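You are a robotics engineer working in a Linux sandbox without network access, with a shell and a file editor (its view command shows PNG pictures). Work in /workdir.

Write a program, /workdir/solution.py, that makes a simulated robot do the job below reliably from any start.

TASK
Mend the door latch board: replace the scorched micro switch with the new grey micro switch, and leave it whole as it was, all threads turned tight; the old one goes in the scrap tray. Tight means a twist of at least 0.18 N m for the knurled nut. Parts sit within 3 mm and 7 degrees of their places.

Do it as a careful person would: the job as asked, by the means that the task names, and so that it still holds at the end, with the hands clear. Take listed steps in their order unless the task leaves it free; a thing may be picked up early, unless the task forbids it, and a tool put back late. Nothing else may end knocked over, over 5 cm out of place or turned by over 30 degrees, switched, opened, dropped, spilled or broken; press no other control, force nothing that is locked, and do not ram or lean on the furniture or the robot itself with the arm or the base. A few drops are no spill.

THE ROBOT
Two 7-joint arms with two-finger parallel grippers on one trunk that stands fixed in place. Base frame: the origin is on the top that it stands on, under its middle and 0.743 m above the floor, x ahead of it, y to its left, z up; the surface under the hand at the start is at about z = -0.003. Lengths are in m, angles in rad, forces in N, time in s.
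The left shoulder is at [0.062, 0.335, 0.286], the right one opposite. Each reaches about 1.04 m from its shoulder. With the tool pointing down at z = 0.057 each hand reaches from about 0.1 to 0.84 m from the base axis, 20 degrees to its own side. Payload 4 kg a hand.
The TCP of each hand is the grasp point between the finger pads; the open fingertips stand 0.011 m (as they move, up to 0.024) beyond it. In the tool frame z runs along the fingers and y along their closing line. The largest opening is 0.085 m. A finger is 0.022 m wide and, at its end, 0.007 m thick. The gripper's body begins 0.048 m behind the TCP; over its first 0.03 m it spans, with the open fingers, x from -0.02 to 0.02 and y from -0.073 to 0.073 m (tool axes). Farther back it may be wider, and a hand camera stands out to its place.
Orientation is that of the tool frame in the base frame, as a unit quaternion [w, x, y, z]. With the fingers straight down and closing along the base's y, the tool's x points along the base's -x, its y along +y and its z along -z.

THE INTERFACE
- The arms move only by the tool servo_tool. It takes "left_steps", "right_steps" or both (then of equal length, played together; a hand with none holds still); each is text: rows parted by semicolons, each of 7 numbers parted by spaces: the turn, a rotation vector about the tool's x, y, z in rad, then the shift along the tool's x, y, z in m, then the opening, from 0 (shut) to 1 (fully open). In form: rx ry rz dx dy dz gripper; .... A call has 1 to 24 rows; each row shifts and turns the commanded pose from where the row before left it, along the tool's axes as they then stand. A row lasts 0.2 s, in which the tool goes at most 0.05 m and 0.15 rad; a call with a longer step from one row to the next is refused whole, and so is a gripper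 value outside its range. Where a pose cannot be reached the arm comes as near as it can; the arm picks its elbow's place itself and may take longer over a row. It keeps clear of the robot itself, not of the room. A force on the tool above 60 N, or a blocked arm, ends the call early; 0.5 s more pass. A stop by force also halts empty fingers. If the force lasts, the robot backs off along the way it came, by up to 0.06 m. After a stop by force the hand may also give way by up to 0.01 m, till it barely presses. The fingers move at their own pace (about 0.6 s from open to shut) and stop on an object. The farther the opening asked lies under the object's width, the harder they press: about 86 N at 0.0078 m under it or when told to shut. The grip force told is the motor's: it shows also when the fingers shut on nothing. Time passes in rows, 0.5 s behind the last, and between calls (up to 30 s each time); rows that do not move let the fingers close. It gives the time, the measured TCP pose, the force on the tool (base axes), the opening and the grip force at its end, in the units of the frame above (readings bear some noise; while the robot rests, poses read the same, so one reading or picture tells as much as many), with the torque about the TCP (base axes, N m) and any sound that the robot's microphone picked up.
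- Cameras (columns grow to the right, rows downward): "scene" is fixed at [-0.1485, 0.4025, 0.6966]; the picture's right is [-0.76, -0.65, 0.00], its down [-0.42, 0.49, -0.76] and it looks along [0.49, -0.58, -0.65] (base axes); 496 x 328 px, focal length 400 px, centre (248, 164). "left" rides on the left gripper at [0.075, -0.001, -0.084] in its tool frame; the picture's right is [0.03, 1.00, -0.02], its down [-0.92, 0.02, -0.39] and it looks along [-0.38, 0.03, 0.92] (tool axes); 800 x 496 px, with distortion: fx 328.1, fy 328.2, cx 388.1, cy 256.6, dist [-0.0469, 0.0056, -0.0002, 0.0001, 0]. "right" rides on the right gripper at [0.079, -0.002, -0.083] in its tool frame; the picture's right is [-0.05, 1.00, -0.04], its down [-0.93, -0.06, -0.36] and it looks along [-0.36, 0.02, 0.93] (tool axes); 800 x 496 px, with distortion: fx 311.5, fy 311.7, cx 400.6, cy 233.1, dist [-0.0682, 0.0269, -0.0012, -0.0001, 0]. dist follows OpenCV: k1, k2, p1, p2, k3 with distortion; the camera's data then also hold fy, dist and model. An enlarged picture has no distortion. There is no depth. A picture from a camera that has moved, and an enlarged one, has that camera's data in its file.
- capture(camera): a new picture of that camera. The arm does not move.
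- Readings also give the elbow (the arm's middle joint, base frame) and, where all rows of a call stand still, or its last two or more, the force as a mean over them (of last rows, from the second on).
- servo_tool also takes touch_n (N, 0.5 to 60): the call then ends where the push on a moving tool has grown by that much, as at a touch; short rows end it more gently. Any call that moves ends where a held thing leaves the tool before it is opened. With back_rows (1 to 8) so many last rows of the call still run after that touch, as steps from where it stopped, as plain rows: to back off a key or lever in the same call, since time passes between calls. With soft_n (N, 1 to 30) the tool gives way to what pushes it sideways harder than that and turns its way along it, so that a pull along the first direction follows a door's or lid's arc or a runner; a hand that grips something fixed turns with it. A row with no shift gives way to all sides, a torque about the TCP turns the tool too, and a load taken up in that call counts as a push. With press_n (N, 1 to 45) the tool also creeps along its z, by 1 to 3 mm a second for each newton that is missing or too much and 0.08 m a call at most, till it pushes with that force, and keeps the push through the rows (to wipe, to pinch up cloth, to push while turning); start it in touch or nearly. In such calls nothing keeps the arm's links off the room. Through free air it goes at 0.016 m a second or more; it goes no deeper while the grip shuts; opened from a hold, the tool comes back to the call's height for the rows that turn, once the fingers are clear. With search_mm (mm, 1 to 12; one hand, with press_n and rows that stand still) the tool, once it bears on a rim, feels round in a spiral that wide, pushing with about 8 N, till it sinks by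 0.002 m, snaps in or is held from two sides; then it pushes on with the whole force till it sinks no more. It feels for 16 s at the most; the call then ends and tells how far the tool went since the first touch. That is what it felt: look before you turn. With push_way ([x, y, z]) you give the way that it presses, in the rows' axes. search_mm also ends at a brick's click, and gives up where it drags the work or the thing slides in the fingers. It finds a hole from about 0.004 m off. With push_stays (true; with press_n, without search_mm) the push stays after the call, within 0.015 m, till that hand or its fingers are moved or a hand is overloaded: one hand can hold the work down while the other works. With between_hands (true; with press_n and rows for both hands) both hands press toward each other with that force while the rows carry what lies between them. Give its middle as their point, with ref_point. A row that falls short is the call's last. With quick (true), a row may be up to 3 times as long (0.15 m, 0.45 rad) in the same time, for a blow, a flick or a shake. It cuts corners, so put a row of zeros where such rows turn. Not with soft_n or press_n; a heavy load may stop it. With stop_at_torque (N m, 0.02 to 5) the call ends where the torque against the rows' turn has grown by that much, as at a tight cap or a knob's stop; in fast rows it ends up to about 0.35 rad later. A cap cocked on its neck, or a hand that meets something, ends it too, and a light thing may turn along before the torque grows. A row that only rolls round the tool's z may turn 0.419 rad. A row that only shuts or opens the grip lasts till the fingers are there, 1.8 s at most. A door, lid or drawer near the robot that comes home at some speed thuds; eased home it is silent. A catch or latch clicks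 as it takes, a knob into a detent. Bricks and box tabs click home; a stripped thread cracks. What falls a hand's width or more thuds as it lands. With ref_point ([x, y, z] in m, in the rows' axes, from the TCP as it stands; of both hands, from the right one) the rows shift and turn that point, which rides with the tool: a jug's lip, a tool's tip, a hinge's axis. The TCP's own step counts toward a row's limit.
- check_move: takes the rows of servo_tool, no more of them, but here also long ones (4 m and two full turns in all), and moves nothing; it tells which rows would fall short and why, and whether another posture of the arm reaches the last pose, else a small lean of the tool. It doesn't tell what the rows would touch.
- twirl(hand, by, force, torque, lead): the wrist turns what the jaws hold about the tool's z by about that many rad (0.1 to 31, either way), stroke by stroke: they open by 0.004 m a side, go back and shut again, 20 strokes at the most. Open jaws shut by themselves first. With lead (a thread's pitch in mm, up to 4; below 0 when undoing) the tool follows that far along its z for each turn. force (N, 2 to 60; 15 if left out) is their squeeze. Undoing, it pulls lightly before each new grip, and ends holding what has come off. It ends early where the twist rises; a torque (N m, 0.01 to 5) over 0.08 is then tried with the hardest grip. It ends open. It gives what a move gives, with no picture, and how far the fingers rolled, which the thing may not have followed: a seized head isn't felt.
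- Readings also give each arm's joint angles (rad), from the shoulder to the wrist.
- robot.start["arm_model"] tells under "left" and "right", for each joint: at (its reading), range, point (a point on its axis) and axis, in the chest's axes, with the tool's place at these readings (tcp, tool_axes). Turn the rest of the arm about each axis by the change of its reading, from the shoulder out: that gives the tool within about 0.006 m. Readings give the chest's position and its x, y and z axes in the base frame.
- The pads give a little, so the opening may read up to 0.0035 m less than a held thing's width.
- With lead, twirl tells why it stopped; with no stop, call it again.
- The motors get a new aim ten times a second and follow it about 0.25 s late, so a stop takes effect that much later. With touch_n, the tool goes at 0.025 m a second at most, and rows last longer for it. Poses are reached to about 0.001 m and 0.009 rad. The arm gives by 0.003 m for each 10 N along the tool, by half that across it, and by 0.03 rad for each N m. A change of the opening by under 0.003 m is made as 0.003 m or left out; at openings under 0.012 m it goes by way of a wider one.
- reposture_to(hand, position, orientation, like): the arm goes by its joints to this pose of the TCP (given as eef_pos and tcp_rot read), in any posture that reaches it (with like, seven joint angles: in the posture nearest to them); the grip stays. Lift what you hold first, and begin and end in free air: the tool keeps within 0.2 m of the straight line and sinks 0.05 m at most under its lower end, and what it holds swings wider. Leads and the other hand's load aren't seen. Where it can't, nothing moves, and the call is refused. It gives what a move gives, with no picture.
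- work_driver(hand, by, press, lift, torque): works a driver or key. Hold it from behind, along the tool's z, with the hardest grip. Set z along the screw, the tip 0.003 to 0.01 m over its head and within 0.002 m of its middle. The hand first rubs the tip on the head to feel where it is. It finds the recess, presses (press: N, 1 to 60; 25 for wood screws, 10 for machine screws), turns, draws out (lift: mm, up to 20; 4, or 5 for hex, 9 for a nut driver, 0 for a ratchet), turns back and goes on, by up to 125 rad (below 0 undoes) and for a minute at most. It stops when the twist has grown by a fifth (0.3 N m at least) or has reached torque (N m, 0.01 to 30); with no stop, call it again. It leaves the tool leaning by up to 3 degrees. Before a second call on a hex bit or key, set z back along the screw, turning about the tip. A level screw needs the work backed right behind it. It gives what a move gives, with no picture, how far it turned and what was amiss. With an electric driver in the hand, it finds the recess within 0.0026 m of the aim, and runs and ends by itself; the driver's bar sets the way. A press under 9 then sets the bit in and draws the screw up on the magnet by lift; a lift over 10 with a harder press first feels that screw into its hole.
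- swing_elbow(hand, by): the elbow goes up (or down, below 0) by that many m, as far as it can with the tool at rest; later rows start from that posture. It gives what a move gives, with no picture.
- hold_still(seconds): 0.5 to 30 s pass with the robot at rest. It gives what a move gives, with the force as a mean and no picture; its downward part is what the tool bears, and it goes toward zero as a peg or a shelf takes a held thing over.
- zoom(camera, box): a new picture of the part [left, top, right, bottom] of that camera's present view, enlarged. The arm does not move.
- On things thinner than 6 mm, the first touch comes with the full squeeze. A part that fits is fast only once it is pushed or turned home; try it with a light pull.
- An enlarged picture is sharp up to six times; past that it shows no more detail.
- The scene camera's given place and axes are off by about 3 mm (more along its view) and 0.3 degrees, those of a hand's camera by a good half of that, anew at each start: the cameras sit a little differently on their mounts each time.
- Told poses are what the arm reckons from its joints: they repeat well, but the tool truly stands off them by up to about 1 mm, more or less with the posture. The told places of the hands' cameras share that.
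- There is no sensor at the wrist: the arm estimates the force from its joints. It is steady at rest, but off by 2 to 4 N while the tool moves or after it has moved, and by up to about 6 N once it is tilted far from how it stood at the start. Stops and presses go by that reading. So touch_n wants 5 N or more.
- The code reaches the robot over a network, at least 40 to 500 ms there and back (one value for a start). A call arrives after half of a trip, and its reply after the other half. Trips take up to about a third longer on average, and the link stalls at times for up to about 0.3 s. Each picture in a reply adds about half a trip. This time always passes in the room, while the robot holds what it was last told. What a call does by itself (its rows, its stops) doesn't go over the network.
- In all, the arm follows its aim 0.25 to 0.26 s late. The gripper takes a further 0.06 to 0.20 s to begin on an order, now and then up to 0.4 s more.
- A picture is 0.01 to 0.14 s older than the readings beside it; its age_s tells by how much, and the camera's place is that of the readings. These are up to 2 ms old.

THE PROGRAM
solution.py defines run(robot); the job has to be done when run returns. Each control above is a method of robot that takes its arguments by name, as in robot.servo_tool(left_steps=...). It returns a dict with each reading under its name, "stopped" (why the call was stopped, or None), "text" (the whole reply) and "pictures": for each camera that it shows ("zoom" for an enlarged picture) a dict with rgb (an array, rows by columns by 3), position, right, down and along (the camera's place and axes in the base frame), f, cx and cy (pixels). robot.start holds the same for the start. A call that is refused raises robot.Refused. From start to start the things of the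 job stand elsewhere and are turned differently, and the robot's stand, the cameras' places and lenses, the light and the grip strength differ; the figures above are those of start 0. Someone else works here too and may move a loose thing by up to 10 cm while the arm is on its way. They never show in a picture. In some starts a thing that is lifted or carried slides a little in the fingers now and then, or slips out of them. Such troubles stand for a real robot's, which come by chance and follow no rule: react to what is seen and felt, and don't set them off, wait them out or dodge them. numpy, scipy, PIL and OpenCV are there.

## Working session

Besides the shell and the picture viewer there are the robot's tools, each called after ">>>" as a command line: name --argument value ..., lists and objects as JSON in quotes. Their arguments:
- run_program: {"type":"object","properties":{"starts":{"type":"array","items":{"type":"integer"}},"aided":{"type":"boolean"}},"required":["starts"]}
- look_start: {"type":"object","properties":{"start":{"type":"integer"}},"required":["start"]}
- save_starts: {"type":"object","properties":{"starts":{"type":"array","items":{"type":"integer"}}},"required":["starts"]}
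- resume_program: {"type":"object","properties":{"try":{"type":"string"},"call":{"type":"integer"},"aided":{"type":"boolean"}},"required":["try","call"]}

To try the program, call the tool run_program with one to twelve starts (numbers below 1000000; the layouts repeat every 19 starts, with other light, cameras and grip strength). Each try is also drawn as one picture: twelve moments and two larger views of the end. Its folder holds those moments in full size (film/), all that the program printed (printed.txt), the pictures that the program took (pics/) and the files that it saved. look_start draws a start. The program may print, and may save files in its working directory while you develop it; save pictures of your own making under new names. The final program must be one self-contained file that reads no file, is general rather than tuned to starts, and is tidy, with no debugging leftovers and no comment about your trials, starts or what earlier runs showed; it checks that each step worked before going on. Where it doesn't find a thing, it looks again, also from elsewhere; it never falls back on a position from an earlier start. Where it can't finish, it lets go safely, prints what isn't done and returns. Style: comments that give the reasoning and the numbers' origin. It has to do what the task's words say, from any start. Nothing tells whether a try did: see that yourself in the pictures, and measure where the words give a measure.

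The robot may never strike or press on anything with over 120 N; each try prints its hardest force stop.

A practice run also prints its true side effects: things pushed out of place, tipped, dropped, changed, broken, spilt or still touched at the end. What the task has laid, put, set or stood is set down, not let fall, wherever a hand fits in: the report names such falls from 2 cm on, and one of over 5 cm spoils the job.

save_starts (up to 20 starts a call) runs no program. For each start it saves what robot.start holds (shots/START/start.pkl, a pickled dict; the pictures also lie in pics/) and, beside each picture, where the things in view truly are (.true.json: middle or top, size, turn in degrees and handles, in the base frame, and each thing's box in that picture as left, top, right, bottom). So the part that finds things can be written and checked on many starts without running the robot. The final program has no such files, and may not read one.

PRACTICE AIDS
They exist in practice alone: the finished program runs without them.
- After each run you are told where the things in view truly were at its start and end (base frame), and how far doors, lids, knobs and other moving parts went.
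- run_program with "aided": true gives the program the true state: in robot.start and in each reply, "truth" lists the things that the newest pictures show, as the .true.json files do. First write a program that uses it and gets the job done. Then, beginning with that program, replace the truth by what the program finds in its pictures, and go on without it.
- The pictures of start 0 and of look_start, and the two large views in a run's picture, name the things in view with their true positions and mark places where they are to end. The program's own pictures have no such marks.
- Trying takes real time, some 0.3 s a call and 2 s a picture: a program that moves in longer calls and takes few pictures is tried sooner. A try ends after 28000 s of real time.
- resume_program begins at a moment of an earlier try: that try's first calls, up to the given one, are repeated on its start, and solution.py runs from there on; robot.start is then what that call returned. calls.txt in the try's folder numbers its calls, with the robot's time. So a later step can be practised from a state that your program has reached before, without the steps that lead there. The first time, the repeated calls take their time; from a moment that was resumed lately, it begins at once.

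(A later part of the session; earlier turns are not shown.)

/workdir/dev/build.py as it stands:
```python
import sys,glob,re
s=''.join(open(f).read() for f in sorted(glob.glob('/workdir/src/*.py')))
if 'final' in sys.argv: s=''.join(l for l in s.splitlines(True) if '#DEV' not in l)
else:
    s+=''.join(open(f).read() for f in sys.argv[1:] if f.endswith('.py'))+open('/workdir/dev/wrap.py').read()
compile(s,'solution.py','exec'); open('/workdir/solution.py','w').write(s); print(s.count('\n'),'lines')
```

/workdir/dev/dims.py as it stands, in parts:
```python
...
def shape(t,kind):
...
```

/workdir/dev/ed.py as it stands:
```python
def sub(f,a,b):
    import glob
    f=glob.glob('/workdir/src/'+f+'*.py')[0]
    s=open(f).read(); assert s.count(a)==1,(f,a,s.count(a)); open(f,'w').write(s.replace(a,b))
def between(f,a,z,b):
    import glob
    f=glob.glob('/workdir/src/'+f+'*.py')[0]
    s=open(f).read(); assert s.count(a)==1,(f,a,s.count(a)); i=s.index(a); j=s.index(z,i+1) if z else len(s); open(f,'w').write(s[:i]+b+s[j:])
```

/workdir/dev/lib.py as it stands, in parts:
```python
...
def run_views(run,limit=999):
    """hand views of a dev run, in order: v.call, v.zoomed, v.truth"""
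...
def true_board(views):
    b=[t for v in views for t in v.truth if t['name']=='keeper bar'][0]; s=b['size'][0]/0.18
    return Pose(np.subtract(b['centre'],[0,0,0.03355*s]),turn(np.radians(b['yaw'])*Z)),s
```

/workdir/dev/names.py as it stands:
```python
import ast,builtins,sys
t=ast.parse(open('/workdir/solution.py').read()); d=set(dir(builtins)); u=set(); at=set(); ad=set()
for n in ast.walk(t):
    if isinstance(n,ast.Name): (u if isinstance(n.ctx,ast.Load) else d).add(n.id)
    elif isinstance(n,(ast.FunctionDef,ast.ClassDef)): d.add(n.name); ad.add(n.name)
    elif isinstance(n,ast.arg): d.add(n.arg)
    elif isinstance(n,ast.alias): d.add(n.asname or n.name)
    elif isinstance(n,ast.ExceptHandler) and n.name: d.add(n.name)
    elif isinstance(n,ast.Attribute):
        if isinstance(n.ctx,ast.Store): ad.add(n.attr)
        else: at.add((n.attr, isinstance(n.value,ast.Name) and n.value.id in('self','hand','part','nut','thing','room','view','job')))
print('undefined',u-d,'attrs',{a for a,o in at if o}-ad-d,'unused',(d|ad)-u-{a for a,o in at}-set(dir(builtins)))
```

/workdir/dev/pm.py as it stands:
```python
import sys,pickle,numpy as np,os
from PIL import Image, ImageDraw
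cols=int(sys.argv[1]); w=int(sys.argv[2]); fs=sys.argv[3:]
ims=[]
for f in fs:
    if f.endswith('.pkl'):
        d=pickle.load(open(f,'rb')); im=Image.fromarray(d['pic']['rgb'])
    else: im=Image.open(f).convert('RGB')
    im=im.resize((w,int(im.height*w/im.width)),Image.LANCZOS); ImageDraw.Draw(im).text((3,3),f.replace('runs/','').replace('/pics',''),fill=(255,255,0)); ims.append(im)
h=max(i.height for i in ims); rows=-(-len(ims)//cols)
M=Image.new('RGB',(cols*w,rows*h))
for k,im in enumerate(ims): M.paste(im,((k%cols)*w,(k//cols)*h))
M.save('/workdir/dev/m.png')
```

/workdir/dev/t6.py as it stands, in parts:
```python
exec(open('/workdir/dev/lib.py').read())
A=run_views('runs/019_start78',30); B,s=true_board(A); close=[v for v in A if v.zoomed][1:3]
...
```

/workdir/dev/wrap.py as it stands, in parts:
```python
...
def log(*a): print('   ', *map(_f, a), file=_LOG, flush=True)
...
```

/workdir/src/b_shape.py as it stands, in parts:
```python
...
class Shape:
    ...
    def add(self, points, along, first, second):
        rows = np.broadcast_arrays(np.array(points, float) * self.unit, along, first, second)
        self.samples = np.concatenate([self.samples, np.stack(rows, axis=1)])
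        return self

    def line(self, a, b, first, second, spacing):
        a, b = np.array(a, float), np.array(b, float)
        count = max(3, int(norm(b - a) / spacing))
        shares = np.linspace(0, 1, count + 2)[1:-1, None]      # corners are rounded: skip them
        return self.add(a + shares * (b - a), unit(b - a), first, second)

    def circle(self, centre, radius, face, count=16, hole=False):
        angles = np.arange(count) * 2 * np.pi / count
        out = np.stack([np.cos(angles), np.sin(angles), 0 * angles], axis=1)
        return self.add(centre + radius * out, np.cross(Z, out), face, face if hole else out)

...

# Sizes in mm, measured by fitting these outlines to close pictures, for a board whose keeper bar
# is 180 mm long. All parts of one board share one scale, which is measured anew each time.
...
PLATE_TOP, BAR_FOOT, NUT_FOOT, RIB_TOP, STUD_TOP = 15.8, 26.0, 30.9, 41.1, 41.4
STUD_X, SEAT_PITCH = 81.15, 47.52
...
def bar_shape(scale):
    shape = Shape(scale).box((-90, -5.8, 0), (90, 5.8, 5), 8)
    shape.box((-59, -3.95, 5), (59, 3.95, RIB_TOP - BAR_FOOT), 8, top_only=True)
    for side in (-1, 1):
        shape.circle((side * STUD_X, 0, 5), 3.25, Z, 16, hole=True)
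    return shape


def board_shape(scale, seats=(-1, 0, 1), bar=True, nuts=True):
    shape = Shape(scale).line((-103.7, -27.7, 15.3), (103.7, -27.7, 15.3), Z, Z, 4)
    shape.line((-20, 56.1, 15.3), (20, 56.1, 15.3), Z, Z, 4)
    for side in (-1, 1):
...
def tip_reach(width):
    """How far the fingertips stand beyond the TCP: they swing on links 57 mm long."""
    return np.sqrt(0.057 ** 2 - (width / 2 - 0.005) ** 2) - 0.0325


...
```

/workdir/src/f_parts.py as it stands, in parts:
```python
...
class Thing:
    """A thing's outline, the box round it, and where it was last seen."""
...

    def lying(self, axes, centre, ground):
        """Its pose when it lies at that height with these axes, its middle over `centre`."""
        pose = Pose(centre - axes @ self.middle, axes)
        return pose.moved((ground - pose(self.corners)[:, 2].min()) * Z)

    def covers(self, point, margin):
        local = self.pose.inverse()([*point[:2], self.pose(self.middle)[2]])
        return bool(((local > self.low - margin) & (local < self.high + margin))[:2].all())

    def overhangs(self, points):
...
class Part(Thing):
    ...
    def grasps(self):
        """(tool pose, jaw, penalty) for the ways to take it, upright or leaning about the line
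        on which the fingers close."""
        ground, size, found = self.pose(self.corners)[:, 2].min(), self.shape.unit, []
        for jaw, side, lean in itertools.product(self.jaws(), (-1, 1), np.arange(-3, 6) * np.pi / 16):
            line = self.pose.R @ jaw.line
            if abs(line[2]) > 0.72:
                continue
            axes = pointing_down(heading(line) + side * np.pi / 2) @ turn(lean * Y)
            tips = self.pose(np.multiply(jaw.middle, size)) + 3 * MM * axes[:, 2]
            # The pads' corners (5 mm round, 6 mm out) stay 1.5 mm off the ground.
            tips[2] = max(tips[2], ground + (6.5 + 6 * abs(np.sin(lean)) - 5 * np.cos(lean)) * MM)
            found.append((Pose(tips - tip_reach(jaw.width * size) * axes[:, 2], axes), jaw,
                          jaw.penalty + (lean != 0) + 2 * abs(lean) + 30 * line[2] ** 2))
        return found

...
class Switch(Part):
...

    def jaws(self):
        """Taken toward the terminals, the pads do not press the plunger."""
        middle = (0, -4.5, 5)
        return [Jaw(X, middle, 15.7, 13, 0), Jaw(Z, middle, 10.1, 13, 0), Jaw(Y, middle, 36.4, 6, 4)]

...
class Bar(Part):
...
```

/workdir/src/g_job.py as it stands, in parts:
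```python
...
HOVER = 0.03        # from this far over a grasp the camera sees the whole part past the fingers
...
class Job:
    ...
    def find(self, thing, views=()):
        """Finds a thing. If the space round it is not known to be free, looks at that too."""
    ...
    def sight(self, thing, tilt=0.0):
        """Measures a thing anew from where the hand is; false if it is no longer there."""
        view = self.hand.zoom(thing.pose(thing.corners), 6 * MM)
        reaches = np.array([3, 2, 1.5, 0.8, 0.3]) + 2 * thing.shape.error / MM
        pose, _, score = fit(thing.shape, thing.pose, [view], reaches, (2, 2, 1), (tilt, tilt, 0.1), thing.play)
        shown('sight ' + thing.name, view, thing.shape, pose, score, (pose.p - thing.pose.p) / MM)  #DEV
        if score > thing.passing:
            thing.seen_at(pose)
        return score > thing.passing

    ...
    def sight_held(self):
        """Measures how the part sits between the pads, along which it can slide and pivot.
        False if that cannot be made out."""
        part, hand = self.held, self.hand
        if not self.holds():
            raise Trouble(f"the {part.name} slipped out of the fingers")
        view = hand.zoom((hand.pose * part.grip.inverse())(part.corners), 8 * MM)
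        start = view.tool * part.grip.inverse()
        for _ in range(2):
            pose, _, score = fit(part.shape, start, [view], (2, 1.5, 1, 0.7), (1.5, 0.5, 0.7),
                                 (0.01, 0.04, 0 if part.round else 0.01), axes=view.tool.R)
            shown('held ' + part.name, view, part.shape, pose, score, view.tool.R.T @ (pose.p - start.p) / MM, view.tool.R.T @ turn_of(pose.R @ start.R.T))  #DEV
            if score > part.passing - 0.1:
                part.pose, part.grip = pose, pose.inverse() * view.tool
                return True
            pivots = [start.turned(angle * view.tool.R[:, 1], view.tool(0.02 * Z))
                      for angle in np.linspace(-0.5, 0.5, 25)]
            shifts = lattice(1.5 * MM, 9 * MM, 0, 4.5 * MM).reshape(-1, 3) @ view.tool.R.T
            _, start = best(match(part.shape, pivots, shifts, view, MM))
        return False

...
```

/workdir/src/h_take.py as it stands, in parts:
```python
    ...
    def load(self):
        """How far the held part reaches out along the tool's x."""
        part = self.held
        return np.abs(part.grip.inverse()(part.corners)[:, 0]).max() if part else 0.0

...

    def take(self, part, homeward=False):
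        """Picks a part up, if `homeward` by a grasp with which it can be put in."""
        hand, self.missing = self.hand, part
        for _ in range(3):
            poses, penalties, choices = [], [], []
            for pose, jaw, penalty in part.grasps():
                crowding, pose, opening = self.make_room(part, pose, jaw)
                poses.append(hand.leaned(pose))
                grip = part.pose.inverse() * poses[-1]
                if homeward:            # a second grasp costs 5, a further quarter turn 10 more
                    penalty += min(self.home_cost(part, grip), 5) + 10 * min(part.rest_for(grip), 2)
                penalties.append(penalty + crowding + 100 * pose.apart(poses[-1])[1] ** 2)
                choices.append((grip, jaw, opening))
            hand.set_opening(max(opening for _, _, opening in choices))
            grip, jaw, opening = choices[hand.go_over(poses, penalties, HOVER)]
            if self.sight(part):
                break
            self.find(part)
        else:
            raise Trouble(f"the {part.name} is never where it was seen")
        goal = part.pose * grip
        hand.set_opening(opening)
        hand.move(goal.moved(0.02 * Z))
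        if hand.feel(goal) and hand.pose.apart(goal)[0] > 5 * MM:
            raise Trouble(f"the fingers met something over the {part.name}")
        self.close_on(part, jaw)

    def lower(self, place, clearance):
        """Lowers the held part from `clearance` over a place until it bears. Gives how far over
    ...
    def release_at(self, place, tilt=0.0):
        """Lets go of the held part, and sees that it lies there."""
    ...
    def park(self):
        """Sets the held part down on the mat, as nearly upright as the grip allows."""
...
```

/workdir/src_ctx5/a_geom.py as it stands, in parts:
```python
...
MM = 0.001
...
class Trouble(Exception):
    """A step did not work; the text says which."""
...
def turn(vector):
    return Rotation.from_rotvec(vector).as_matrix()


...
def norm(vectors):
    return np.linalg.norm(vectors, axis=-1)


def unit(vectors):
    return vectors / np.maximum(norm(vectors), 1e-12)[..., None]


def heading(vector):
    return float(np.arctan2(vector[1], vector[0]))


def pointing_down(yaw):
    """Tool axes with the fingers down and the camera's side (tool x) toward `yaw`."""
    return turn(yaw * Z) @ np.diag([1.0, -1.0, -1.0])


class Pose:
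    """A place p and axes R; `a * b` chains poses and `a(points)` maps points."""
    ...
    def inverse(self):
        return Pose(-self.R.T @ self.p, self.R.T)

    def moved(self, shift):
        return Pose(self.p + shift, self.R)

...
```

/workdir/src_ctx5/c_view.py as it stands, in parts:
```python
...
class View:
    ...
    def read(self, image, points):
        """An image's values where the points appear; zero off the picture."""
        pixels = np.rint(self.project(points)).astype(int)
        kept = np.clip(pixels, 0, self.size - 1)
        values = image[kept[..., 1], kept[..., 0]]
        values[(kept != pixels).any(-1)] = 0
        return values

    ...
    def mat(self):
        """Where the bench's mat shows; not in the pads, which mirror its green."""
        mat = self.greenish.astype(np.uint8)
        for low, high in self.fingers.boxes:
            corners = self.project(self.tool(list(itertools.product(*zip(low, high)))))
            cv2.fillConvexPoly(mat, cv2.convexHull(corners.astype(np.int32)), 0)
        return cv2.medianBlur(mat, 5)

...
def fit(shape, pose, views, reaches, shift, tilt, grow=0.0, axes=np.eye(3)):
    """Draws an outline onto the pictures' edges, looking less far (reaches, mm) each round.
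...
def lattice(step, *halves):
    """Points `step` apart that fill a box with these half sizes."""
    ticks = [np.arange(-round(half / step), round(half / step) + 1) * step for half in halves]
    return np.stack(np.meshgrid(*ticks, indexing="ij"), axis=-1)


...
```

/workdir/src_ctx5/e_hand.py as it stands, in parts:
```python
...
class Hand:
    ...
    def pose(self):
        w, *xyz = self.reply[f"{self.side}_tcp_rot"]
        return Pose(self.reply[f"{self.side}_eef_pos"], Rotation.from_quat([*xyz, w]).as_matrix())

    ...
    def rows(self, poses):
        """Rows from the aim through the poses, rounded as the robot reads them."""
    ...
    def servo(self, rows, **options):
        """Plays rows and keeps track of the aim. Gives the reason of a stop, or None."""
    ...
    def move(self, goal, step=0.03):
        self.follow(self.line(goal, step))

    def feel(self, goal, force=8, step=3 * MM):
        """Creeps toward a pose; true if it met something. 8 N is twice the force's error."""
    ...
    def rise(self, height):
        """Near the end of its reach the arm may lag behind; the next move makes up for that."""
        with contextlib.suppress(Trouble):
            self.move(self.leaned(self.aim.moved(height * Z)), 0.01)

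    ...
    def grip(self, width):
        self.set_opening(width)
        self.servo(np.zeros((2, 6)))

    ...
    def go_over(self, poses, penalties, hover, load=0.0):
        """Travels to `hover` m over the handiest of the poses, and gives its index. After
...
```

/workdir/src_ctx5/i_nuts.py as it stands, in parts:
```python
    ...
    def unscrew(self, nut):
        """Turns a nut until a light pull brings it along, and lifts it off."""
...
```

```bash
cd /workdir && sed -n 318,456p runs/024_start117/log.txt | grep -E "DROPPED|SETB|home cost|sight|held|lowered|searched|go_over|recog|comb" | cut -c1-170; python3 dev/pm.py 2 800 runs/024_start116/o713_comb2_keeper_bar.jpg runs/024_start117/o742_held_keeper_bar.jpg; grep -E "sight keeper|SETB|TOUCH|go_over . (18|54|36)|go_over .. (18|54|36)" runs/024_start116/log.txt | tail -12 | cut -c1-200; cat dev/lib.py
```

```text
    home cost 0
    go_over 0 1 cost 0.1224 gap [0.035 0.123] route gap [0.035 0.064] top 0.102 [0.536 -1.188 0.068 -1.842 -0.013 0.005]
    DROPPED new switch [0.261 -0.167 0.085]
    SETBACK Trouble('drop new switch') attempt><lambda>>fit_in>go_over>_follow2
    go_over 30 135 cost 0.2077 gap [0.058 0.184] route gap [0.058 0.124] top 0.1969 [0.51 -1.071 0.197 -1.108 -0.134 -0.067]
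    recognise new switch score 0.73 [0.337 -0.128 0.003] [0.73 0.52] ERR [-0.6 -0.8 2] yaw -69.1/-67.0 tilt 90.0/90
    go_over 0 36 cost 22.37 gap [0.01 0.22] route gap [0.011 0.183] top 0.1978 [0.553 -1.024 0.051 -0.182 0.107 0.569]
    sight new switch score 0.72 [0.338 -0.131 0.002] [1.27 -2.12 -0.9] ERR [0.7 -2.9 1.1] yaw -68.3/-67.0 tilt 90.0/90
    held new switch score 0.89 [0.335 -0.13 0.033] [-1.43 0.17 -0.28] [-0.01 -0.08 -0.01] ERR [0 -1 1.3] yaw 22.9/-68.0 tilt 90.1/91
    home cost inf
    go_over 61 300 cost 2.328 gap [0.03 0.066] route gap [0.01 0.066] top 0.1021 [0.523 -1.446 0.051 2.593 -0.258 -0.413]
    held new switch score 0.88 [0.121 -0.205 0.033] [-0.22 0.07 0.25] [-0.01 -0 0] ERR [0.4 1.2 0.9] yaw -158.8/66.0 tilt 90.5/91
    lowered [-0.771 0.446 0.652]
    sight new switch score 0.88 [0.123 -0.205 0.002] [0.69 1.32 -0.56] ERR [-0.2 1.6 0.6] yaw 65.9/66.0 tilt 90.0/90
    go_over 0 36 cost 19.29 gap [0.019 0.079] route gap [0.039 0.078] top 0.05155 [0.521 -1.446 0.05 2.596 -0.306 -0.503]
    sight new switch score 0.88 [0.123 -0.205 0.002] [0.36 0.16 -0.13] ERR [0.2 1.7 0.5] yaw 65.8/66.0 tilt 90.0/90
    held new switch score 0.84 [0.123 -0.205 0.032] [-1.28 0.11 -0.23] [-0.01 -0.08 -0] ERR [0.6 1 0.3] yaw 159.1/66.0 tilt 90.3/91
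    home cost inf
    go_over 61 300 cost 2.204 gap [0.029 0.066] route gap [0.04 0.066] top 0.05104 [0.524 -1.447 0.051 2.601 -0.268 -0.434]
    held new switch score 0.95 [0.123 -0.207 0.032] [-0.3 0.01 0.37] [-0 -0.01 0] ERR [-0.3 0.5 0.1] yaw -177.9/66.0 tilt 90.3/90
    lowered [0.352 -0.476 0.839]
    sight new switch score 0.75 [0.124 -0.205 0.002] [0.97 2.04 -0.62] ERR [0.3 1.5 0.6] yaw 65.9/66.0 tilt 90.0/90
    go_over 0 36 cost 19.04 gap [0.019 0.08] route gap [0.038 0.077] top 0.05202 [0.522 -1.443 0.05 2.593 -0.307 -0.503]
    sight new switch score 0.85 [0.124 -0.204 0.002] [0.14 0.53 0.22] ERR [0.5 2 0.8] yaw 65.8/66.0 tilt 90.0/90
    held new switch score 0.90 [0.125 -0.205 0.032] [-1.25 0.05 0.04] [0 -0.08 0] ERR [0.7 0.9 0.9] yaw 154.7/66.0 tilt 89.9/90
    home cost inf
    go_over 86 300 cost 2.471 gap [0.03 0.034] route gap [0.058 0.049] top 0.102 [0.466 -1.401 0.051 3.086 -0.03 -0.501]
    held new switch score 0.95 [0.146 -0.144 0.032] [-0.41 -0.02 0.48] [-0 -0 -0] ERR [0.2 0.7 0.8] yaw -173.3/96.0 tilt 90.0/90
    lowered [-0.097 -0.264 0.594]
    sight new switch score 0.75 [0.145 -0.144 0.002] [-0.38 0.21 0.12] ERR [-0.5 -0.2 1.3] yaw 95.8/96.0 tilt 90.0/90
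    go_over 0 36 cost 18.48 gap [0.022 0.027] route gap [0.048 0.044] top 0.05238 [0.465 -1.402 0.05 3.074 -0.04 -0.588]
    sight new switch score 0.73 [0.145 -0.144 0.002] [-0.16 -0.19 -0.01] ERR [-0.7 -0.4 1.3] yaw 95.8/96.0 tilt 90.0/90
    held new switch score 0.75 [0.145 -0.144 0.032] [0.45 0 0.04] [-0 -0.07 0] ERR [0.4 -0.2 0.8] yaw -174.7/96.0 tilt 90.0/90
    home cost inf
    go_over 296 300 cost 16.05 gap [-0.013 0.087] route gap [0.016 0.035] top 0.102 [0.502 -0.95 0.051 2.11 0.904 0.54]
    held new switch score 0.96 [0.364 -0.063 0.037] [0.57 0.04 -0.31] [-0 -0.02 -0] ERR [-1 -0.4 0.8] yaw -23.4/81.0 tilt 90.1/90
    lowered [-0.309 -0.155 0.808]
    sight new switch score 0.87 [0.364 -0.063 0.007] [0.28 -0.25 0.58] ERR [-0 -0.3 0.6] yaw -23.2/66.0 tilt 90.0/90
    SETBACK Trouble('no grasp of the new switch suits its place') attempt><lambda>>fit_in
    go_over 9 36 cost 8.918 gap [0.021 0.142] route gap [0.023 0.08] top 0.102 [0.483 -0.93 0.06 -2.616 0.295 -0.51]
    sight new switch score 0.91 [0.365 -0.063 0.007] [0.24 0.74 0.16] ERR [0.2 0.5 0.8] yaw -24.2/66.0 tilt 90.0/90
    held new switch score 0.95 [0.365 -0.063 0.037] [-0.22 -0.02 0.25] [-0 -0 -0] ERR [0.3 0.5 -0.5] yaw -23.9/90.0 tilt 90.2/90
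    home cost inf
    go_over 5 300 cost 12.81 gap [-0.007 0.075] route gap [-0.007 0.075] top 0.202 [0.535 -1.424 0.039 -1.61 -0.988 0.034]
    held new switch score 0.89 [0.116 -0.201 0.021] [0.09 0.02 -0.02] [-0 0.01 -0] ERR [-0.7 0.5 0.4] yaw 6.4/7.0 tilt 0.4/0
    lowered [0.089 0.178 5.793]
    sight new switch score 0.90 [0.116 -0.199 -0.007] [0.09 2.85 0.75] ERR [-0.7 0.9 -0.1] yaw 3.6/4.0 tilt 0.0/0
    go_over 12 36 cost 0.8096 gap [0.04 0.026] route gap [-0.006 0.026] top 0.152 [0.532 -1.457 0.049 -1.622 0 -0]
    sight new switch score 0.94 [0.116 -0.198 -0.007] [-0.18 0.2 -0.05] ERR [-0.9 1.1 -0.2] yaw 3.7/4.0 tilt 0.0/0
    held new switch score 0.96 [0.116 -0.198 0.022] [-0.17 -0.03 0.46] [-0 -0 0] ERR [-0.2 0.2 -0] yaw 3.3/4.0 tilt 0.1/0
    home cost 0
    go_over 0 1 cost 0.6178 gap [0.035 0.159] route gap [0.035 0.026] top 0.102 [0.536 -1.189 0.068 1.302 0.006 -0.001]
    go_over 11 54 cost 27.21 gap [0.033 0.071] route gap [0.036 0.08] top 0.1296 [0.504 -1.315 0.062 -2.735 0.078 -0.18]
    sight keeper bar score 0.58 [0.191 -0.162 0.001] [0.68 -0.71 -0.24] ERR [0.6 -0.9 0.6] yaw -52.0/-52.0 tilt 2.2/0
692 t3095 servo l 7 0.15 {'touch_n': 8} [188.2 -159 41.3] F [0.4 2.3 0.9] Tz 0.14 w 0.0132 0.0 q3,7 [-0.49 1.97] el [0.21 0.08 0.59] ['TOUCH']
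    SETBACK Trouble('the fingers met something over the keeper bar') attempt><lambda>>fit_in>take
    go_over 12 54 cost 25.34 gap [0.031 0.093] route gap [0.036 0.028] top 0.1296 [0.508 -1.313 0.059 -2.736 0 -0]
    sight keeper bar score 0.70 [0.191 -0.162 -0] [1.16 -0.52 1.5] ERR [0.8 -0.8 -0.7] yaw -52.1/-52.0 tilt 0.5/0
719 t3279 servo l 7 0.15 {'touch_n': 8} [191.3 -162.2 39.9] F [-0.1 1.4 2.2] Tz 0.23 w 0.0132 0.1 q3,7 [-0.43 2.38] el [0.22 0.06 0.57] ['TOUCH']
    SETBACK Trouble('the fingers met something over the keeper bar') attempt><lambda>>fit_in>take
    go_over 2 54 cost 20.49 gap [0.032 0.087] route gap [0.036 0.03] top 0.2299 [0.546 -1.285 0.061 0.373 -0.072 0.183]
    sight keeper bar score 0.70 [0.19 -0.162 0.001] [0.71 0.46 0.76] ERR [-0 -0.6 0.2] yaw -52.0/-52.0 tilt 0.3/0
746 t3464 servo l 7 0.15 {'touch_n': 8} [215 -193.2 41.6] F [1.1 1.3 2.8] Tz 0.34 w 0.0132 0.1 q3,7 [0.13 -0.22] el [0.16 -0 0.53] ['TOUCH']
    SETBACK Trouble('the fingers met something over the keeper bar') attempt><lambda>>fit_in>take
import glob,pickle,json,time,sys
open('/tmp/cat.py','w').write(''.join(open(_f).read() for _f in sorted(glob.glob('/workdir/src/*.py')))); exec(compile(open('/tmp/cat.py').read(),'/tmp/cat.py','exec'))
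def log(*a): print(*a)
def shown(*a): pass
np.set_printoptions(precision=4,suppress=True,linewidth=160)
def montage(ims,cols,w,name='/workdir/dev/m.png'):
    ims=[cv2.resize(np.clip(i,0,255).astype('u1'),(w,int(w*0.625)),interpolation=cv2.INTER_AREA) for i in ims]
    while len(ims)%cols: ims.append(ims[0]*0)
    cv2.imwrite(name,np.vstack([np.hstack(ims[k:k+cols]) for k in range(0,len(ims),cols)])[...,::-1])
def load(f,corr=None):
    d=pickle.load(open(f,'rb')); v=View(d['pic']); v.d=d
    if 'pose' in d:
        v.tool=Pose(*d['pose']); v.fingers=fingers_shape(d['w'])
        if corr is not None: v.camera=v.camera*corr
    return v
def overlay(v,shape,pose,crop=True):
    im=(255*(v.rgb/255)**0.7).astype('u1'); P,n,_=v.outline(shape,pose); u=v.project(P)
    k=1
    if crop and len(u):
        c=(u.min(0)+u.max(0))/2; h=max((u.max(0)-u.min(0))/[1.6,1])*0.65; k=250/h
        im=cv2.warpAffine(im,np.array([[k,0,400-k*c[0]],[0,k,250-k*c[1]]]),(800,500)); u=(u-c)*k+[400,250]
    for x in u: cv2.circle(im,tuple(np.round(x*8).astype(int)),14,(255,0,255),-1,cv2.LINE_AA,3)
    return im
def run_views(run,limit=999):
    """hand views of a dev run, in order: v.call, v.zoomed, v.truth"""
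    V=pickle.load(open(run+'/views.pkl','rb')); fs=[f for f in sorted(glob.glob(run+'/pics/*.png'),key=lambda f:int(f.split('/')[-1].split('_')[0])) if '000_' not in f and 'scene' not in f]
    out=[]
    for (n,(cp,cR,tp,tR,w,T)),f in list(zip(sorted(V.items()),fs))[:limit]:
        j=f[:-4]+'.json'; import os
        d=json.load(open(j if os.path.exists(j) else run+'/pics/000_left.json')); d=d.get('camera',d) if isinstance(d.get('camera'),dict) else d
        d['rgb']=cv2.imread(f)[...,::-1]; v=View(d); v.camera=Pose(cp,cR); v.tool=Pose(tp,tR); v.fingers=fingers_shape(w); v.call=n; v.zoomed='zoom' in f; v.truth=T; v.file=f; out.append(v)
    return out
def true_board(views):
    b=[t for v in views for t in v.truth if t['name']=='keeper bar'][0]; s=b['size'][0]/0.18
    return Pose(np.subtract(b['centre'],[0,0,0.03355*s]),turn(np.radians(b['yaw'])*Z)),s
```

View /workdir/dev/m.png

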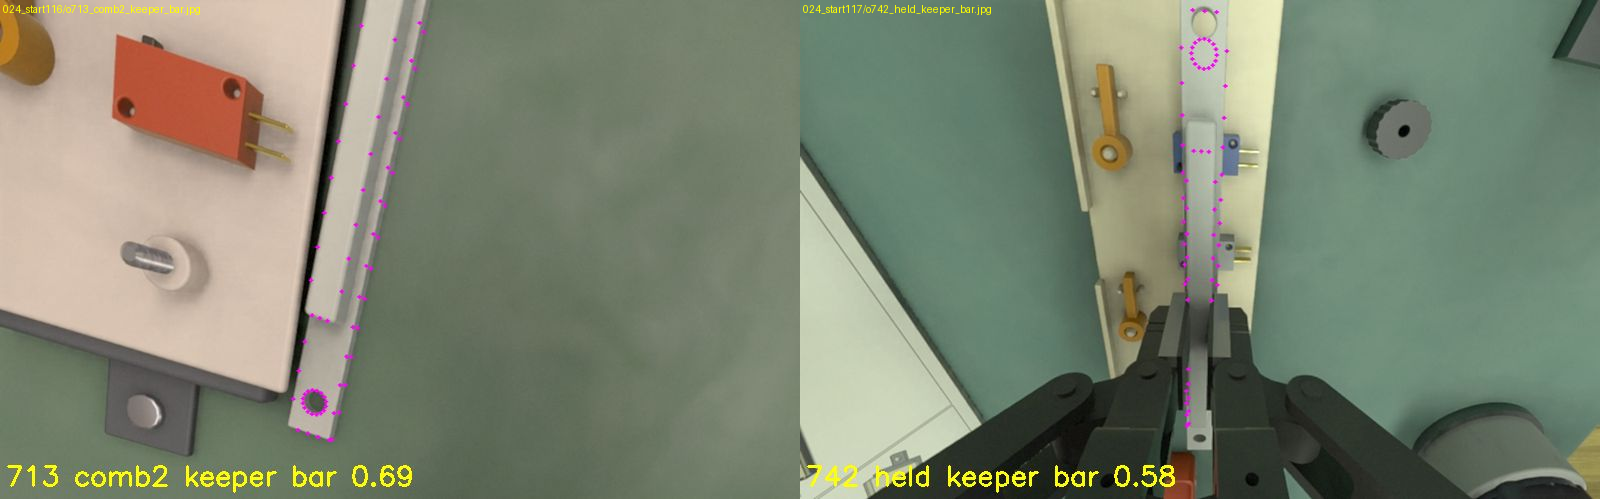

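```bash
cd /workdir && cat > /tmp/e2.py <<'EOF'
exec(open('/workdir/dev/ed.py').read())
sub('f_', '''    def lying(self, axes, centre, ground):''', '''    def refit(self, pose, *how, **options):
        """Fits its outline from about this pose on."""
        return fit(self.shape, pose, *how, grow=self.play, **options)

    def lying(self, axes, centre, ground):''')
sub('f_', '''    def jaws(self):
        """It is taken by an end''', '''    def refit(self, pose, *how, **options):
        """Its long edges fit wherever it has slid along them; only its ends tell the place."""
        slides = sorted(lattice(3 * MM, 0.024), key=norm)
        return max((fit(self.shape, pose * Pose(slide * X), *how, **options) for slide in slides),
                   key=lambda result: result[2] - norm(result[0].p - pose.p))

    def jaws(self):
        """It is taken by an end''')
sub('f_', '''        slides = sorted(lattice(3 * MM, 0.024), key=norm)
        return max((fit(self.shape, pose * Pose(slide * X), *how, **options) for slide in slides),
                   key=lambda result: result[2] - norm(result[0].p - pose.p))
''', '''        fits = [fit(self.shape, pose * Pose(slide * X), *how, **options)
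                for slide in lattice(3 * MM, 0.024)]
        return max(fits, key=lambda result: result[2] - 2 * norm(result[0].p - pose.p))
''')
sub('g_', "fit(thing.shape, thing.pose, [view], reaches, (2, 2, 1), (tilt, tilt, 0.1), thing.play)", "thing.refit(thing.pose, [view], reaches, (2, 2, 1), (tilt, tilt, 0.1))")
sub('g_', '''fit(part.shape, start, [view], (2, 1.5, 1, 0.7), (1.5, 0.5, 0.7),
                                 (0.01''', '''part.refit(start, [view], (2, 1.5, 1, 0.7), (1.5, 0.5, 0.7),
                                        (0.01''')
sub('f_', '''        for jaw, side, lean in itertools.product(self.jaws(), (-1, 1), np.arange(-3, 6) * np.pi / 16):
''', '''        leans = (-0.68, -0.45, -0.2, 0, 0.2, 0.4, 0.6, 0.8, 1)
        for jaw, side, lean in itertools.product(self.jaws(), (-1, 1), leans):
''')
sub('h_', '''    def take(self, part, homeward=False):''', '''    def draw_out(self, part):
        """No finger fits beside a part that has fallen against the board or the tray. The shut
        fingertips bear on its top and draw it out onto the mat."""
        hand, middle = self.hand, part.pose(part.middle)
        way = min((thing.offset(middle) for thing in (self.board, self.tray)), key=norm)
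        if not 0 < norm(way) < 0.025:
            return
        tips = [*middle[:2], part.pose(part.corners)[:, 2].max()] + 2 * MM * unit(way)
        poses = [Pose(tips + tip_reach(0) * Z, pointing_down(heading(way) + side * np.pi / 2))
                 for side in (-1, 1)]
        hand.rise(HOVER)
        hand.grip(0)
        hand.feel(poses[hand.go_over(poses, 0, 0.015)].moved(-5 * MM * Z))
        hand.servo(hand.rows(hand.line(hand.aim.moved(0.025 * unit(way)), 2 * MM)), press_n=10)

    def take(self, part, homeward=False):''')
sub('h_', '''            raise Trouble(f"the fingers met something over the {part.name}")''', '''            self.draw_out(part)
            raise Trouble(f"the fingers met something over the {part.name}")''')
sub('f_', '''    def covers(self, point, margin):
        local = self.pose.inverse()([*point[:2], self.pose(self.middle)[2]])
        return bool(((local > self.low - margin) & (local < self.high + margin))[:2].all())
''', '''    def offset(self, point, margin=0.0):
        """The shortest way to a point from its footprint, grown by `margin`."""
        local = self.pose.inverse()([*point[:2], self.pose(self.middle)[2]])
        beyond = local - np.clip(local, self.low - margin, self.high + margin)
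        return self.pose.R[:, :2] @ beyond[:2]

    def covers(self, point, margin=0.0):
        return not self.offset(point, margin).any()
''')
import re,glob
for f in glob.glob('/workdir/src/*.py'):
    s=open(f).read(); t=re.sub(r'covers\(([\w.]+), 0\)', r'covers(\1)', s)
    if t!=s: open(f,'w').write(t)
EOF
python3 /tmp/e2.py && grep -n "covers(" src/*.py && cat > /tmp/t2.py <<'EOF'
exec(open('/workdir/dev/lib.py').read())
import re
for run in ['runs/024_start117','runs/020_start101','runs/020_start103','runs/020_start110','runs/020_start98','runs/024_start107']:
    V=run_views('/workdir/'+run); bp,s=true_board(V); board=Thing('b',board_shape(s),bp)
    calls={int(re.search(r'o(\d+)_',f).group(1)):f for f in glob.glob('/workdir/'+run+'/o*_held_keeper*')+glob.glob('/workdir/'+run+'/o*_sight_keeper*')}
    n=0
    for v in V:
        if v.call not in calls: continue
        T=[t for t in v.truth if t['name']=='keeper bar']
        if not T or T[0]['tilt']>2: continue
        n+=1
        if n>8: break
        t=T[0]; bar=Bar(board,s); true=Pose(np.subtract(t['centre'],[0,0,bar.middle[2]]),turn(np.radians(t['yaw'])*Z)); out=[]
        t0=time.time()
        for d in (0,-8,13):
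            st=true*Pose(d*MM*X)
            if 'held' in calls[v.call]: p,_,sc=bar.refit(st,[v],(2,1.5,1,0.7),(1.5,.5,.7),(.01,.04,.01),axes=v.tool.R)
            else: p,_,sc=bar.refit(st,[v],np.array([3,2,1.5,.8,.3])+.5,(2,2,1),(0,0,.1))
            out.append('%5.1f %.2f'%((true.inverse()*p).p[0]/MM,sc))
        print(run[-6:],calls[v.call].split('/')[-1][:10],*out,sep=' | ',end=' %.1fs\n'%((time.time()-t0)/3))
EOF
python3 /tmp/t2.py
```

```text
src/f_parts.py:44:    def covers(self, point, margin=0.0):
src/g_job.py:141:        return sorted((b for b in found if thing.resembles(b) and not any(t.covers(b.centre) for t in others)),
src/g_job.py:154:        if self.board.covers(point):
src/g_job.py:156:        return self.board.pose.p[2] + (TRAY_FLOOR if self.tray.pose and self.tray.covers(point) else 0)
src/h_take.py:228:        elif any(self.board.covers(point) for point in part.pose([*part.corners, part.middle])):
src/h_take.py:266:        return self.tray.covers(part.pose(part.middle), -0.01)
art117 | o256_sight |  -0.5 0.86 |  -0.5 0.86 |  -0.5 0.86 0.1s
art117 | o262_held_ |  -1.3 0.87 |  -1.2 0.85 |  -1.2 0.85 0.1s
art117 | o265_held_ |  11.0 0.63 |  -1.2 0.69 |  -1.2 0.69 0.1s
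art117 | o272_sight |   0.2 0.80 |   0.2 0.80 |   0.2 0.80 0.1s
art117 | o492_sight |  -0.1 0.75 |  -0.2 0.74 |  -0.2 0.74 0.1s
art117 | o498_held_ |  -0.5 0.72 |  -0.5 0.75 |  -0.5 0.75 0.1s
art117 | o511_sight |  -0.6 0.77 |  -0.6 0.77 |  -0.6 0.77 0.1s
art117 | o517_held_ |  -0.6 0.71 |  -1.1 0.75 |  -1.1 0.75 0.1s
art101 | o321_sight |  -0.7 0.89 |  -0.7 0.89 |  -0.7 0.89 0.1s
art101 | o327_held_ |  -0.7 0.87 |  -0.9 0.82 |  -0.9 0.82 0.1s
art101 | o330_held_ |  -0.5 0.92 |  -0.5 0.90 |  -0.5 0.90 0.1s
art101 | o337_sight |  -0.9 0.86 |  -0.9 0.86 |  -0.9 0.86 0.1s
art101 | o428_sight |  -0.9 0.86 |  -0.9 0.87 |  -0.9 0.87 0.1s
art101 | o434_held_ |  -0.3 0.87 |  -0.3 0.87 |  -0.3 0.87 0.1s
art101 | o438_held_ |  -0.8 0.81 |  -1.1 0.80 |  -1.1 0.80 0.1s
art101 | o444_sight |  -1.5 0.85 |  -1.5 0.85 |  -1.5 0.85 0.1s
art103 | o214_sight |  -1.0 0.86 |  -1.0 0.87 |  -1.0 0.87 0.1s
art103 | o220_held_ |  -0.2 0.83 |  -0.2 0.81 |  -0.2 0.81 0.1s
art103 | o223_held_ |  -0.1 0.83 |  -0.1 0.84 |  -0.1 0.84 0.1s
art103 | o230_sight |  -1.2 0.88 |  -1.1 0.88 |  -1.1 0.88 0.1s
art103 | o283_sight |  -1.0 0.89 |  -1.1 0.90 |  -1.1 0.90 0.1s
art103 | o289_held_ |  -0.8 0.81 |  -0.8 0.82 |  -0.8 0.82 0.1s
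art103 | o293_held_ |  -0.6 0.84 |  -0.6 0.84 |  -0.6 0.84 0.1s
art103 | o299_sight |  -0.4 0.84 |  -0.4 0.84 |  -0.4 0.84 0.1s
art110 | o219_sight |  -1.1 0.91 |  -1.1 0.91 |  -1.1 0.91 0.1s
art110 | o225_held_ |  -1.4 0.76 |  -1.4 0.78 |  -1.4 0.78 0.1s
art110 | o228_held_ |  -0.7 0.77 |  -0.7 0.77 |  -0.7 0.77 0.1s
art110 | o235_sight |  -0.3 0.87 |  -0.3 0.87 |  -0.3 0.87 0.1s
art110 | o287_sight |  -0.1 0.90 |  -0.1 0.90 |  -0.1 0.90 0.1s
art110 | o293_held_ |  -1.3 0.78 |  -1.1 0.78 |  -1.1 0.78 0.1s
art110 | o297_held_ |  -0.9 0.84 |  -0.9 0.84 |  -0.9 0.84 0.1s
art110 | o303_sight |  -0.4 0.91 |  -0.4 0.92 |  -0.4 0.92 0.1s
tart98 | o211_sight |   0.1 0.89 |   0.1 0.89 |   0.1 0.89 0.1s
tart98 | o217_held_ |  -0.6 0.76 |  -0.6 0.76 |  -0.6 0.76 0.1s
tart98 | o220_held_ |  -0.3 0.72 |  -0.4 0.78 |  -0.4 0.78 0.1s
tart98 | o227_sight |   0.2 0.76 |   0.1 0.76 |   0.1 0.76 0.1s
tart98 | o278_sight |   0.0 0.72 |   0.0 0.73 |   0.0 0.73 0.1s
tart98 | o284_held_ |   0.3 0.66 |   0.1 0.72 |   0.1 0.72 0.1s
tart98 | o288_held_ |  -0.6 0.78 |  -0.8 0.83 |  -0.8 0.83 0.1s
tart98 | o294_sight |  -0.0 0.90 |   0.0 0.90 |   0.0 0.90 0.1s
art107 | o217_sight |   0.4 0.86 |   0.4 0.86 |   0.4 0.86 0.1s
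art107 | o223_held_ |   0.1 0.79 |   0.1 0.78 |   0.1 0.78 0.1s
art107 | o336_sight |   0.8 0.77 |   1.0 0.80 |   1.0 0.80 0.1s
art107 | o343_sight |   1.2 0.73 |   1.1 0.73 |   1.1 0.73 0.1s
art107 | o349_held_ |   0.9 0.79 |   0.9 0.76 |   0.9 0.76 0.1s
art107 | o353_held_ |   0.7 0.79 |   0.7 0.79 |   0.7 0.79 0.1s
art107 | o359_sight |   0.9 0.87 |   0.9 0.87 |   0.9 0.87 0.1s
```

```bash
cd /workdir && cat > /tmp/t3.py <<'EOF'
exec(open('/workdir/dev/lib.py').read())
import re
def shape2(s):
    sh=bar_shape(s)
    for side in (-1,1):
        for x,y,z in ((90,5.8,5),(59,3.95,RIB_TOP-BAR_FOOT)):
            sh.line((side*x,-y,z),(side*x,y,z),Z,side*X,1.2)
    return sh
res={0:[],1:[]}
for run in sorted(glob.glob('/workdir/runs/02[04]_start*')):
    V=run_views(run); bp,s=true_board(V); board=Thing('b',board_shape(s),bp)
    calls={int(re.search(r'/o(\d+)_',f).group(1)):f for f in glob.glob(run+'/o*_held_keeper*')+glob.glob(run+'/o*_sight_keeper*')}
    n=0
    for v in V:
        if v.call not in calls: continue
        T=[t for t in v.truth if t['name']=='keeper bar']
        if not T or T[0]['tilt']>2: continue
        n+=1
        if n>10: break
        t=T[0]; bar=Bar(board,s); true=Pose(np.subtract(t['centre'],[0,0,bar.middle[2]]),turn(np.radians(t['yaw'])*Z))
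        for k,sh in enumerate((bar.shape,shape2(s))):
            F=[]
            for d in np.arange(-24,25,1.5):
                st=true*Pose(d*MM*X)
                if 'held' in calls[v.call]: p,_,sc=fit(sh,st,[v],(2,1.5,1,0.7),(1.5,.5,.7),(.01,.04,.01),axes=v.tool.R)
                else: p,_,sc=fit(sh,st,[v],np.array([3,2,1.5,.8,.3])+.5,(2,2,1),(0,0,.1))
                F.append(((true.inverse()*p).p[0]/MM,sc))
            F=np.array(F); ok=abs(F[:,0])<2.5; res[k].append((F[ok,1].max(),F[ok,1].max()-F[~ok,1].max(),F[F[:,1].argmax(),0]))
for k in res:
    r=np.array(res[k]); print(k,len(r),'score',np.percentile(r[:,0],[0,10,50]),'margin',np.percentile(r[:,1],[0,3,10,50]),'err',np.percentile(abs(r[:,2]),[50,90,100]))
EOF
python3 /tmp/t3.py
```

```text
0 135 score [0.634  0.7133 0.833 ] margin [0.0282 0.059  0.0811 0.1679] err [0.5134 1.1555 1.5667]
1 135 score [0.6531 0.7382 0.834 ] margin [0.0694 0.1144 0.1523 0.2267] err [0.5463 1.1588 1.5737]
```

```bash
cd /workdir && cat > /tmp/e3.py <<'EOF'
exec(open('/workdir/dev/ed.py').read())
sub('b_', '''        shape.circle((side * STUD_X, 0, 5), 3.25, Z, 16, hole=True)
    return shape


def board''', '''        shape.circle((side * STUD_X, 0, 5), 3.25, Z, 16, hole=True)
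        for x, y, z in ((90, 5.8, 5), (59, 3.95, RIB_TOP - BAR_FOOT)):      # its ends count more
            shape.line((side * x, -y, z), (side * x, y, z), Z, side * X, 1.2)
    return shape


def board''')
sub('f_', "for slide in lattice(3 * MM, 0.024)]", "for slide in lattice(1.5 * MM, 0.024)]")
sub('f_', "result[2] - 2 * norm(", "result[2] - norm(")
EOF
python3 /tmp/e3.py; cat > dev/x_drag.py <<'EOF'


# ---- dev only: parts are parked hard against the board
_places = Job.parking_places; _DONE = set()
_put = Job.put_aside
def _put2(self, part):
    if part in _DONE: return _put(self, part)
    _DONE.add(part); hand = self.hand; u = self.board.shape.unit
    if isinstance(part, Nut): self.unscrew(part)
    else: self.take(part)
    k = int(self.robot.start['pictures']['left']['f'] * 1000) % 2
    if part is self.nuts[1]: return self.park()
    edge = Pose([0, -(27.7 + 5.8) * u - 0.016, 0]) if part is self.bar else Pose([-60 * u, (56.1 + 12) * u + 0.016, 0])
    place = self.board.pose * edge
    homes = [place * Pose(R=turn(j * np.pi * Z)) for j in range(2)]
    place = homes[hand.go_over([h * part.grip for h in homes], 0, HOVER, self.load())]
    self.lower(place, 0.02); self.release_at(place)
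    way = unit(self.board.offset(part.pose.p)); half = part.size[1] / 2
    poses = [Pose(part.pose.p + way * (half + 0.012) + (tip_reach(0) + 1.5 * MM) * Z, pointing_down(heading(way) + s * np.pi / 2)) for s in (-1, 1)]
    hand.grip(0); g = poses[hand.go_over(poses, 0, HOVER)]; hand.feel(g); hand.feel(g.moved(-way * 0.0195)); hand.move(hand.aim.moved(way * 0.004)); hand.rise(HOVER)
    part.pose = part.pose.moved(-0.0145 * way); log('DROPPED', part.name); self.find(part)
Job.put_aside = _put2
Job.tighten = lambda self, nut: None
EOF
python3 dev/build.py dev/x_drag.py; python3 dev/names.py
```

```text
1985 lines
undefined set() attrs set() unused {'__getattr__', '_places', '__call__', '__mul__', '_', 'n'}
```

>>> run_program --starts '[116,107,115,109]' --aided true

```text
start 116: the program ran to its end; ended at 1837 s after 571 calls; force stops 0; side effects: none; picture: runs/025_start116/film.png
truly, at the start (base frame, m): cam lever middle [0.241, -0.104, 0.022], turned -49.0 degrees; cam lever middle [0.302, -0.175, 0.022], turned -49.0 degrees; red micro switch middle [0.199, -0.123, 0.021], turned -139.0 degrees; grey micro switch middle [0.237, 0.016, 0.005], turned 111.0 degrees; blue micro switch middle [0.262, -0.196, 0.021], turned -139.0 degrees; keeper bar middle [0.233, -0.156, 0.034], turned -49.0 degrees; knurled nut middle [0.18, -0.094, 0.04], turned 89.0 degrees; knurled nut middle [0.286, -0.218, 0.039], turned 128.0 degrees; scorched micro switch middle [0.231, -0.159, 0.021], turned -139.0 degrees; latch scrap top [0.113, 0.088, 0.004], turned -41.0 degrees; latch leaflet middle [0.509, -0.024, 0.128], turned -38.0 degrees; cleaner bottle middle [0.506, -0.356, 0.126], turned -172.0 degrees; bleach bottle middle [0.277,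 -0.412, 0.133], turned 164.0 degrees; cordless drill middle [0.747, -0.317, 0.111], turned -74.0 degrees
truly, at the end (base frame, m): cam lever middle [0.241, -0.104, 0.022], turned -49.0 degrees; cam lever middle [0.302, -0.175, 0.022], turned -49.0 degrees; red micro switch middle [0.199, -0.123, 0.021], turned -139.0 degrees; grey micro switch middle [0.231, -0.16, 0.021], turned -139.0 degrees; blue micro switch middle [0.262, -0.196, 0.021], turned -139.0 degrees; keeper bar middle [0.233, -0.156, 0.034], turned -49.0 degrees; knurled nut middle [0.18, -0.094, 0.044], turned 118.0 degrees; knurled nut middle [0.286, -0.218, 0.044], turned -95.0 degrees; scorched micro switch middle [0.113, 0.086, 0.009], turned -101.0 degrees; latch scrap top [0.113, 0.088, 0.004], turned -41.0 degrees; latch leaflet middle [0.509, -0.024, 0.128], turned -38.0 degrees
Setback: the fingers met something over the keeper bar
Setback: the fingers met something over the keeper bar
The board is mended.

start 107: the program ran to its end; ended at 765 s after 409 calls; force stops 0; side effects: none; picture: runs/025_start107/film.png
truly, at the start (base frame, m): cam lever middle [0.401, 0.057, 0.021], turned -174.0 degrees; cam lever middle [0.312, 0.047, 0.021], turned -174.0 degrees; red micro switch middle [0.408, 0.1, 0.02], turned 96.0 degrees; grey micro switch middle [0.546, 0.052, 0.005], turned 175.0 degrees; blue micro switch middle [0.318, 0.09, 0.02], turned 96.0 degrees; keeper bar middle [0.364, 0.091, 0.032], turned -174.0 degrees; knurled nut middle [0.442, 0.099, 0.039], turned -152.0 degrees; knurled nut middle [0.287, 0.083, 0.037], turned -174.0 degrees; scorched micro switch middle [0.363, 0.095, 0.02], turned 96.0 degrees; latch scrap top [0.644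, 0.06, 0.004], turned -168.0 degrees; latch leaflet middle [0.488, -0.172, 0.135], turned -167.0 degrees; scrap tray middle [0.644, 0.06, 0.013], turned -168.0 degrees
truly, at the end (base frame, m): cam lever middle [0.401, 0.057, 0.021], turned -174.0 degrees; cam lever middle [0.312, 0.047, 0.021], turned -174.0 degrees; red micro switch middle [0.408, 0.1, 0.02], turned 96.0 degrees; grey micro switch middle [0.363, 0.095, 0.02], turned 95.0 degrees; blue micro switch middle [0.318, 0.09, 0.02], turned 96.0 degrees; keeper bar middle [0.364, 0.091, 0.032], turned -174.0 degrees; knurled nut middle [0.442, 0.099, 0.042], turned 153.0 degrees; knurled nut middle [0.287, 0.083, 0.042], turned 81.0 degrees; scorched micro switch middle [0.646, 0.058, 0.008], turned -138.0 degrees; latch scrap top [0.645, 0.059, 0.004], turned -168.0 degrees
Setback: the fingers met something over the keeper bar
The board is mended.

start 115: the program ran to its end; ended at 2140 s after 570 calls; force stops 0; side effects: none; picture: runs/025_start115/film.png
truly, at the start (base frame, m): cam lever middle [0.264, -0.131, 0.017], turned -86.0 degrees; cam lever middle [0.269, -0.219, 0.017], turned -86.0 degrees; red micro switch middle [0.222, -0.122, 0.016], turned -176.0 degrees; grey micro switch middle [0.127, -0.244, 0.001], turned 37.0 degrees; blue micro switch middle [0.227, -0.212, 0.016], turned -176.0 degrees; keeper bar middle [0.228, -0.166, 0.029], turned -86.0 degrees; knurled nut middle [0.224, -0.089, 0.033], turned -86.0 degrees; knurled nut middle [0.233, -0.243, 0.033], turned -86.0 degrees; scorched micro switch middle [0.224, -0.167, 0.016], turned -176.0 degrees; latch scrap top [0.289, 0.103, 0.0], turned -85.0 degrees; latch leaflet middle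 [0.468, -0.263, 0.134], turned -97.0 degrees; switch carton middle [0.543, 0.265, 0.03], turned -24.0 degrees; vinegar bottle middle [0.339, 0.317, 0.133], turned -14.0 degrees; scrap tray middle [0.289, 0.103, 0.01], turned -85.0 degrees
truly, at the end (base frame, m): cam lever middle [0.264, -0.131, 0.017], turned -86.0 degrees; cam lever middle [0.269, -0.219, 0.017], turned -86.0 degrees; red micro switch middle [0.222, -0.122, 0.016], turned -176.0 degrees; grey micro switch middle [0.224, -0.167, 0.016], turned -176.0 degrees; blue micro switch middle [0.227, -0.212, 0.016], turned -176.0 degrees; keeper bar middle [0.229, -0.166, 0.029], turned -86.0 degrees; knurled nut middle [0.224, -0.089, 0.038], turned 103.0 degrees; knurled nut middle [0.233, -0.243, 0.038], turned 103.0 degrees; scorched micro switch middle [0.291, 0.105, 0.005], turned -85.0 degrees; latch scrap top [0.289, 0.103, 0.0], turned -85.0 degrees; vinegar bottle middle [0.339, 0.317, 0.133], turned -14.0 degrees; scrap tray middle [0.289, 0.103, 0.01], turned -85.0 degrees; switch carton middle [0.543, 0.265, 0.03], turned -24.0 degrees
Setback: the fingers met something over the keeper bar
The board is mended.

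start 109: the program ran to its end; ended at 994 s after 466 calls; force stops 0; side effects: none; picture: runs/025_start109/film.png
truly, at the start (base frame, m): cam lever middle [0.48, 0.01, 0.02], turned -179.0 degrees; cam lever middle [0.393, 0.008, 0.02], turned -179.0 degrees; red micro switch middle [0.491, 0.052, 0.019], turned 91.0 degrees; grey micro switch middle [0.277, 0.16, 0.004], turned 164.0 degrees; blue micro switch middle [0.402, 0.05, 0.019], turned 91.0 degrees; keeper bar middle [0.448, 0.047, 0.031], turned -179.0 degrees; knurled nut middle [0.523, 0.048, 0.036], turned -27.0 degrees; knurled nut middle [0.372, 0.045, 0.035], turned -179.0 degrees; scorched micro switch middle [0.447, 0.051, 0.019], turned 91.0 degrees; latch scrap top [0.739, -0.01, 0.003], turned 178.0 degrees; latch leaflet middle [0.442, -0.275, 0.14], turned -178.0 degrees; vinegar bottle middle [0.621, 0.234, 0.136], turned -133.0 degrees
truly, at the end (base frame, m): cam lever middle [0.48, 0.01, 0.02], turned -179.0 degrees; cam lever middle [0.393, 0.008, 0.02], turned -179.0 degrees; red micro switch middle [0.491, 0.052, 0.019], turned 91.0 degrees; grey micro switch middle [0.446, 0.05, 0.019], turned 91.0 degrees; blue micro switch middle [0.402, 0.05, 0.019], turned 91.0 degrees; keeper bar middle [0.448, 0.046, 0.031], turned -179.0 degrees; knurled nut middle [0.523, 0.048, 0.039], turned -84.0 degrees; knurled nut middle [0.372, 0.045, 0.039], turned -50.0 degrees; scorched micro switch middle [0.74, -0.012, 0.008], turned 117.0 degrees; latch scrap top [0.74, -0.01, 0.003], turned 178.0 degrees; vinegar bottle middle [0.621, 0.234, 0.136], turned -133.0 degrees
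Setback: the fingers met something over the keeper bar
The board is mended.
```

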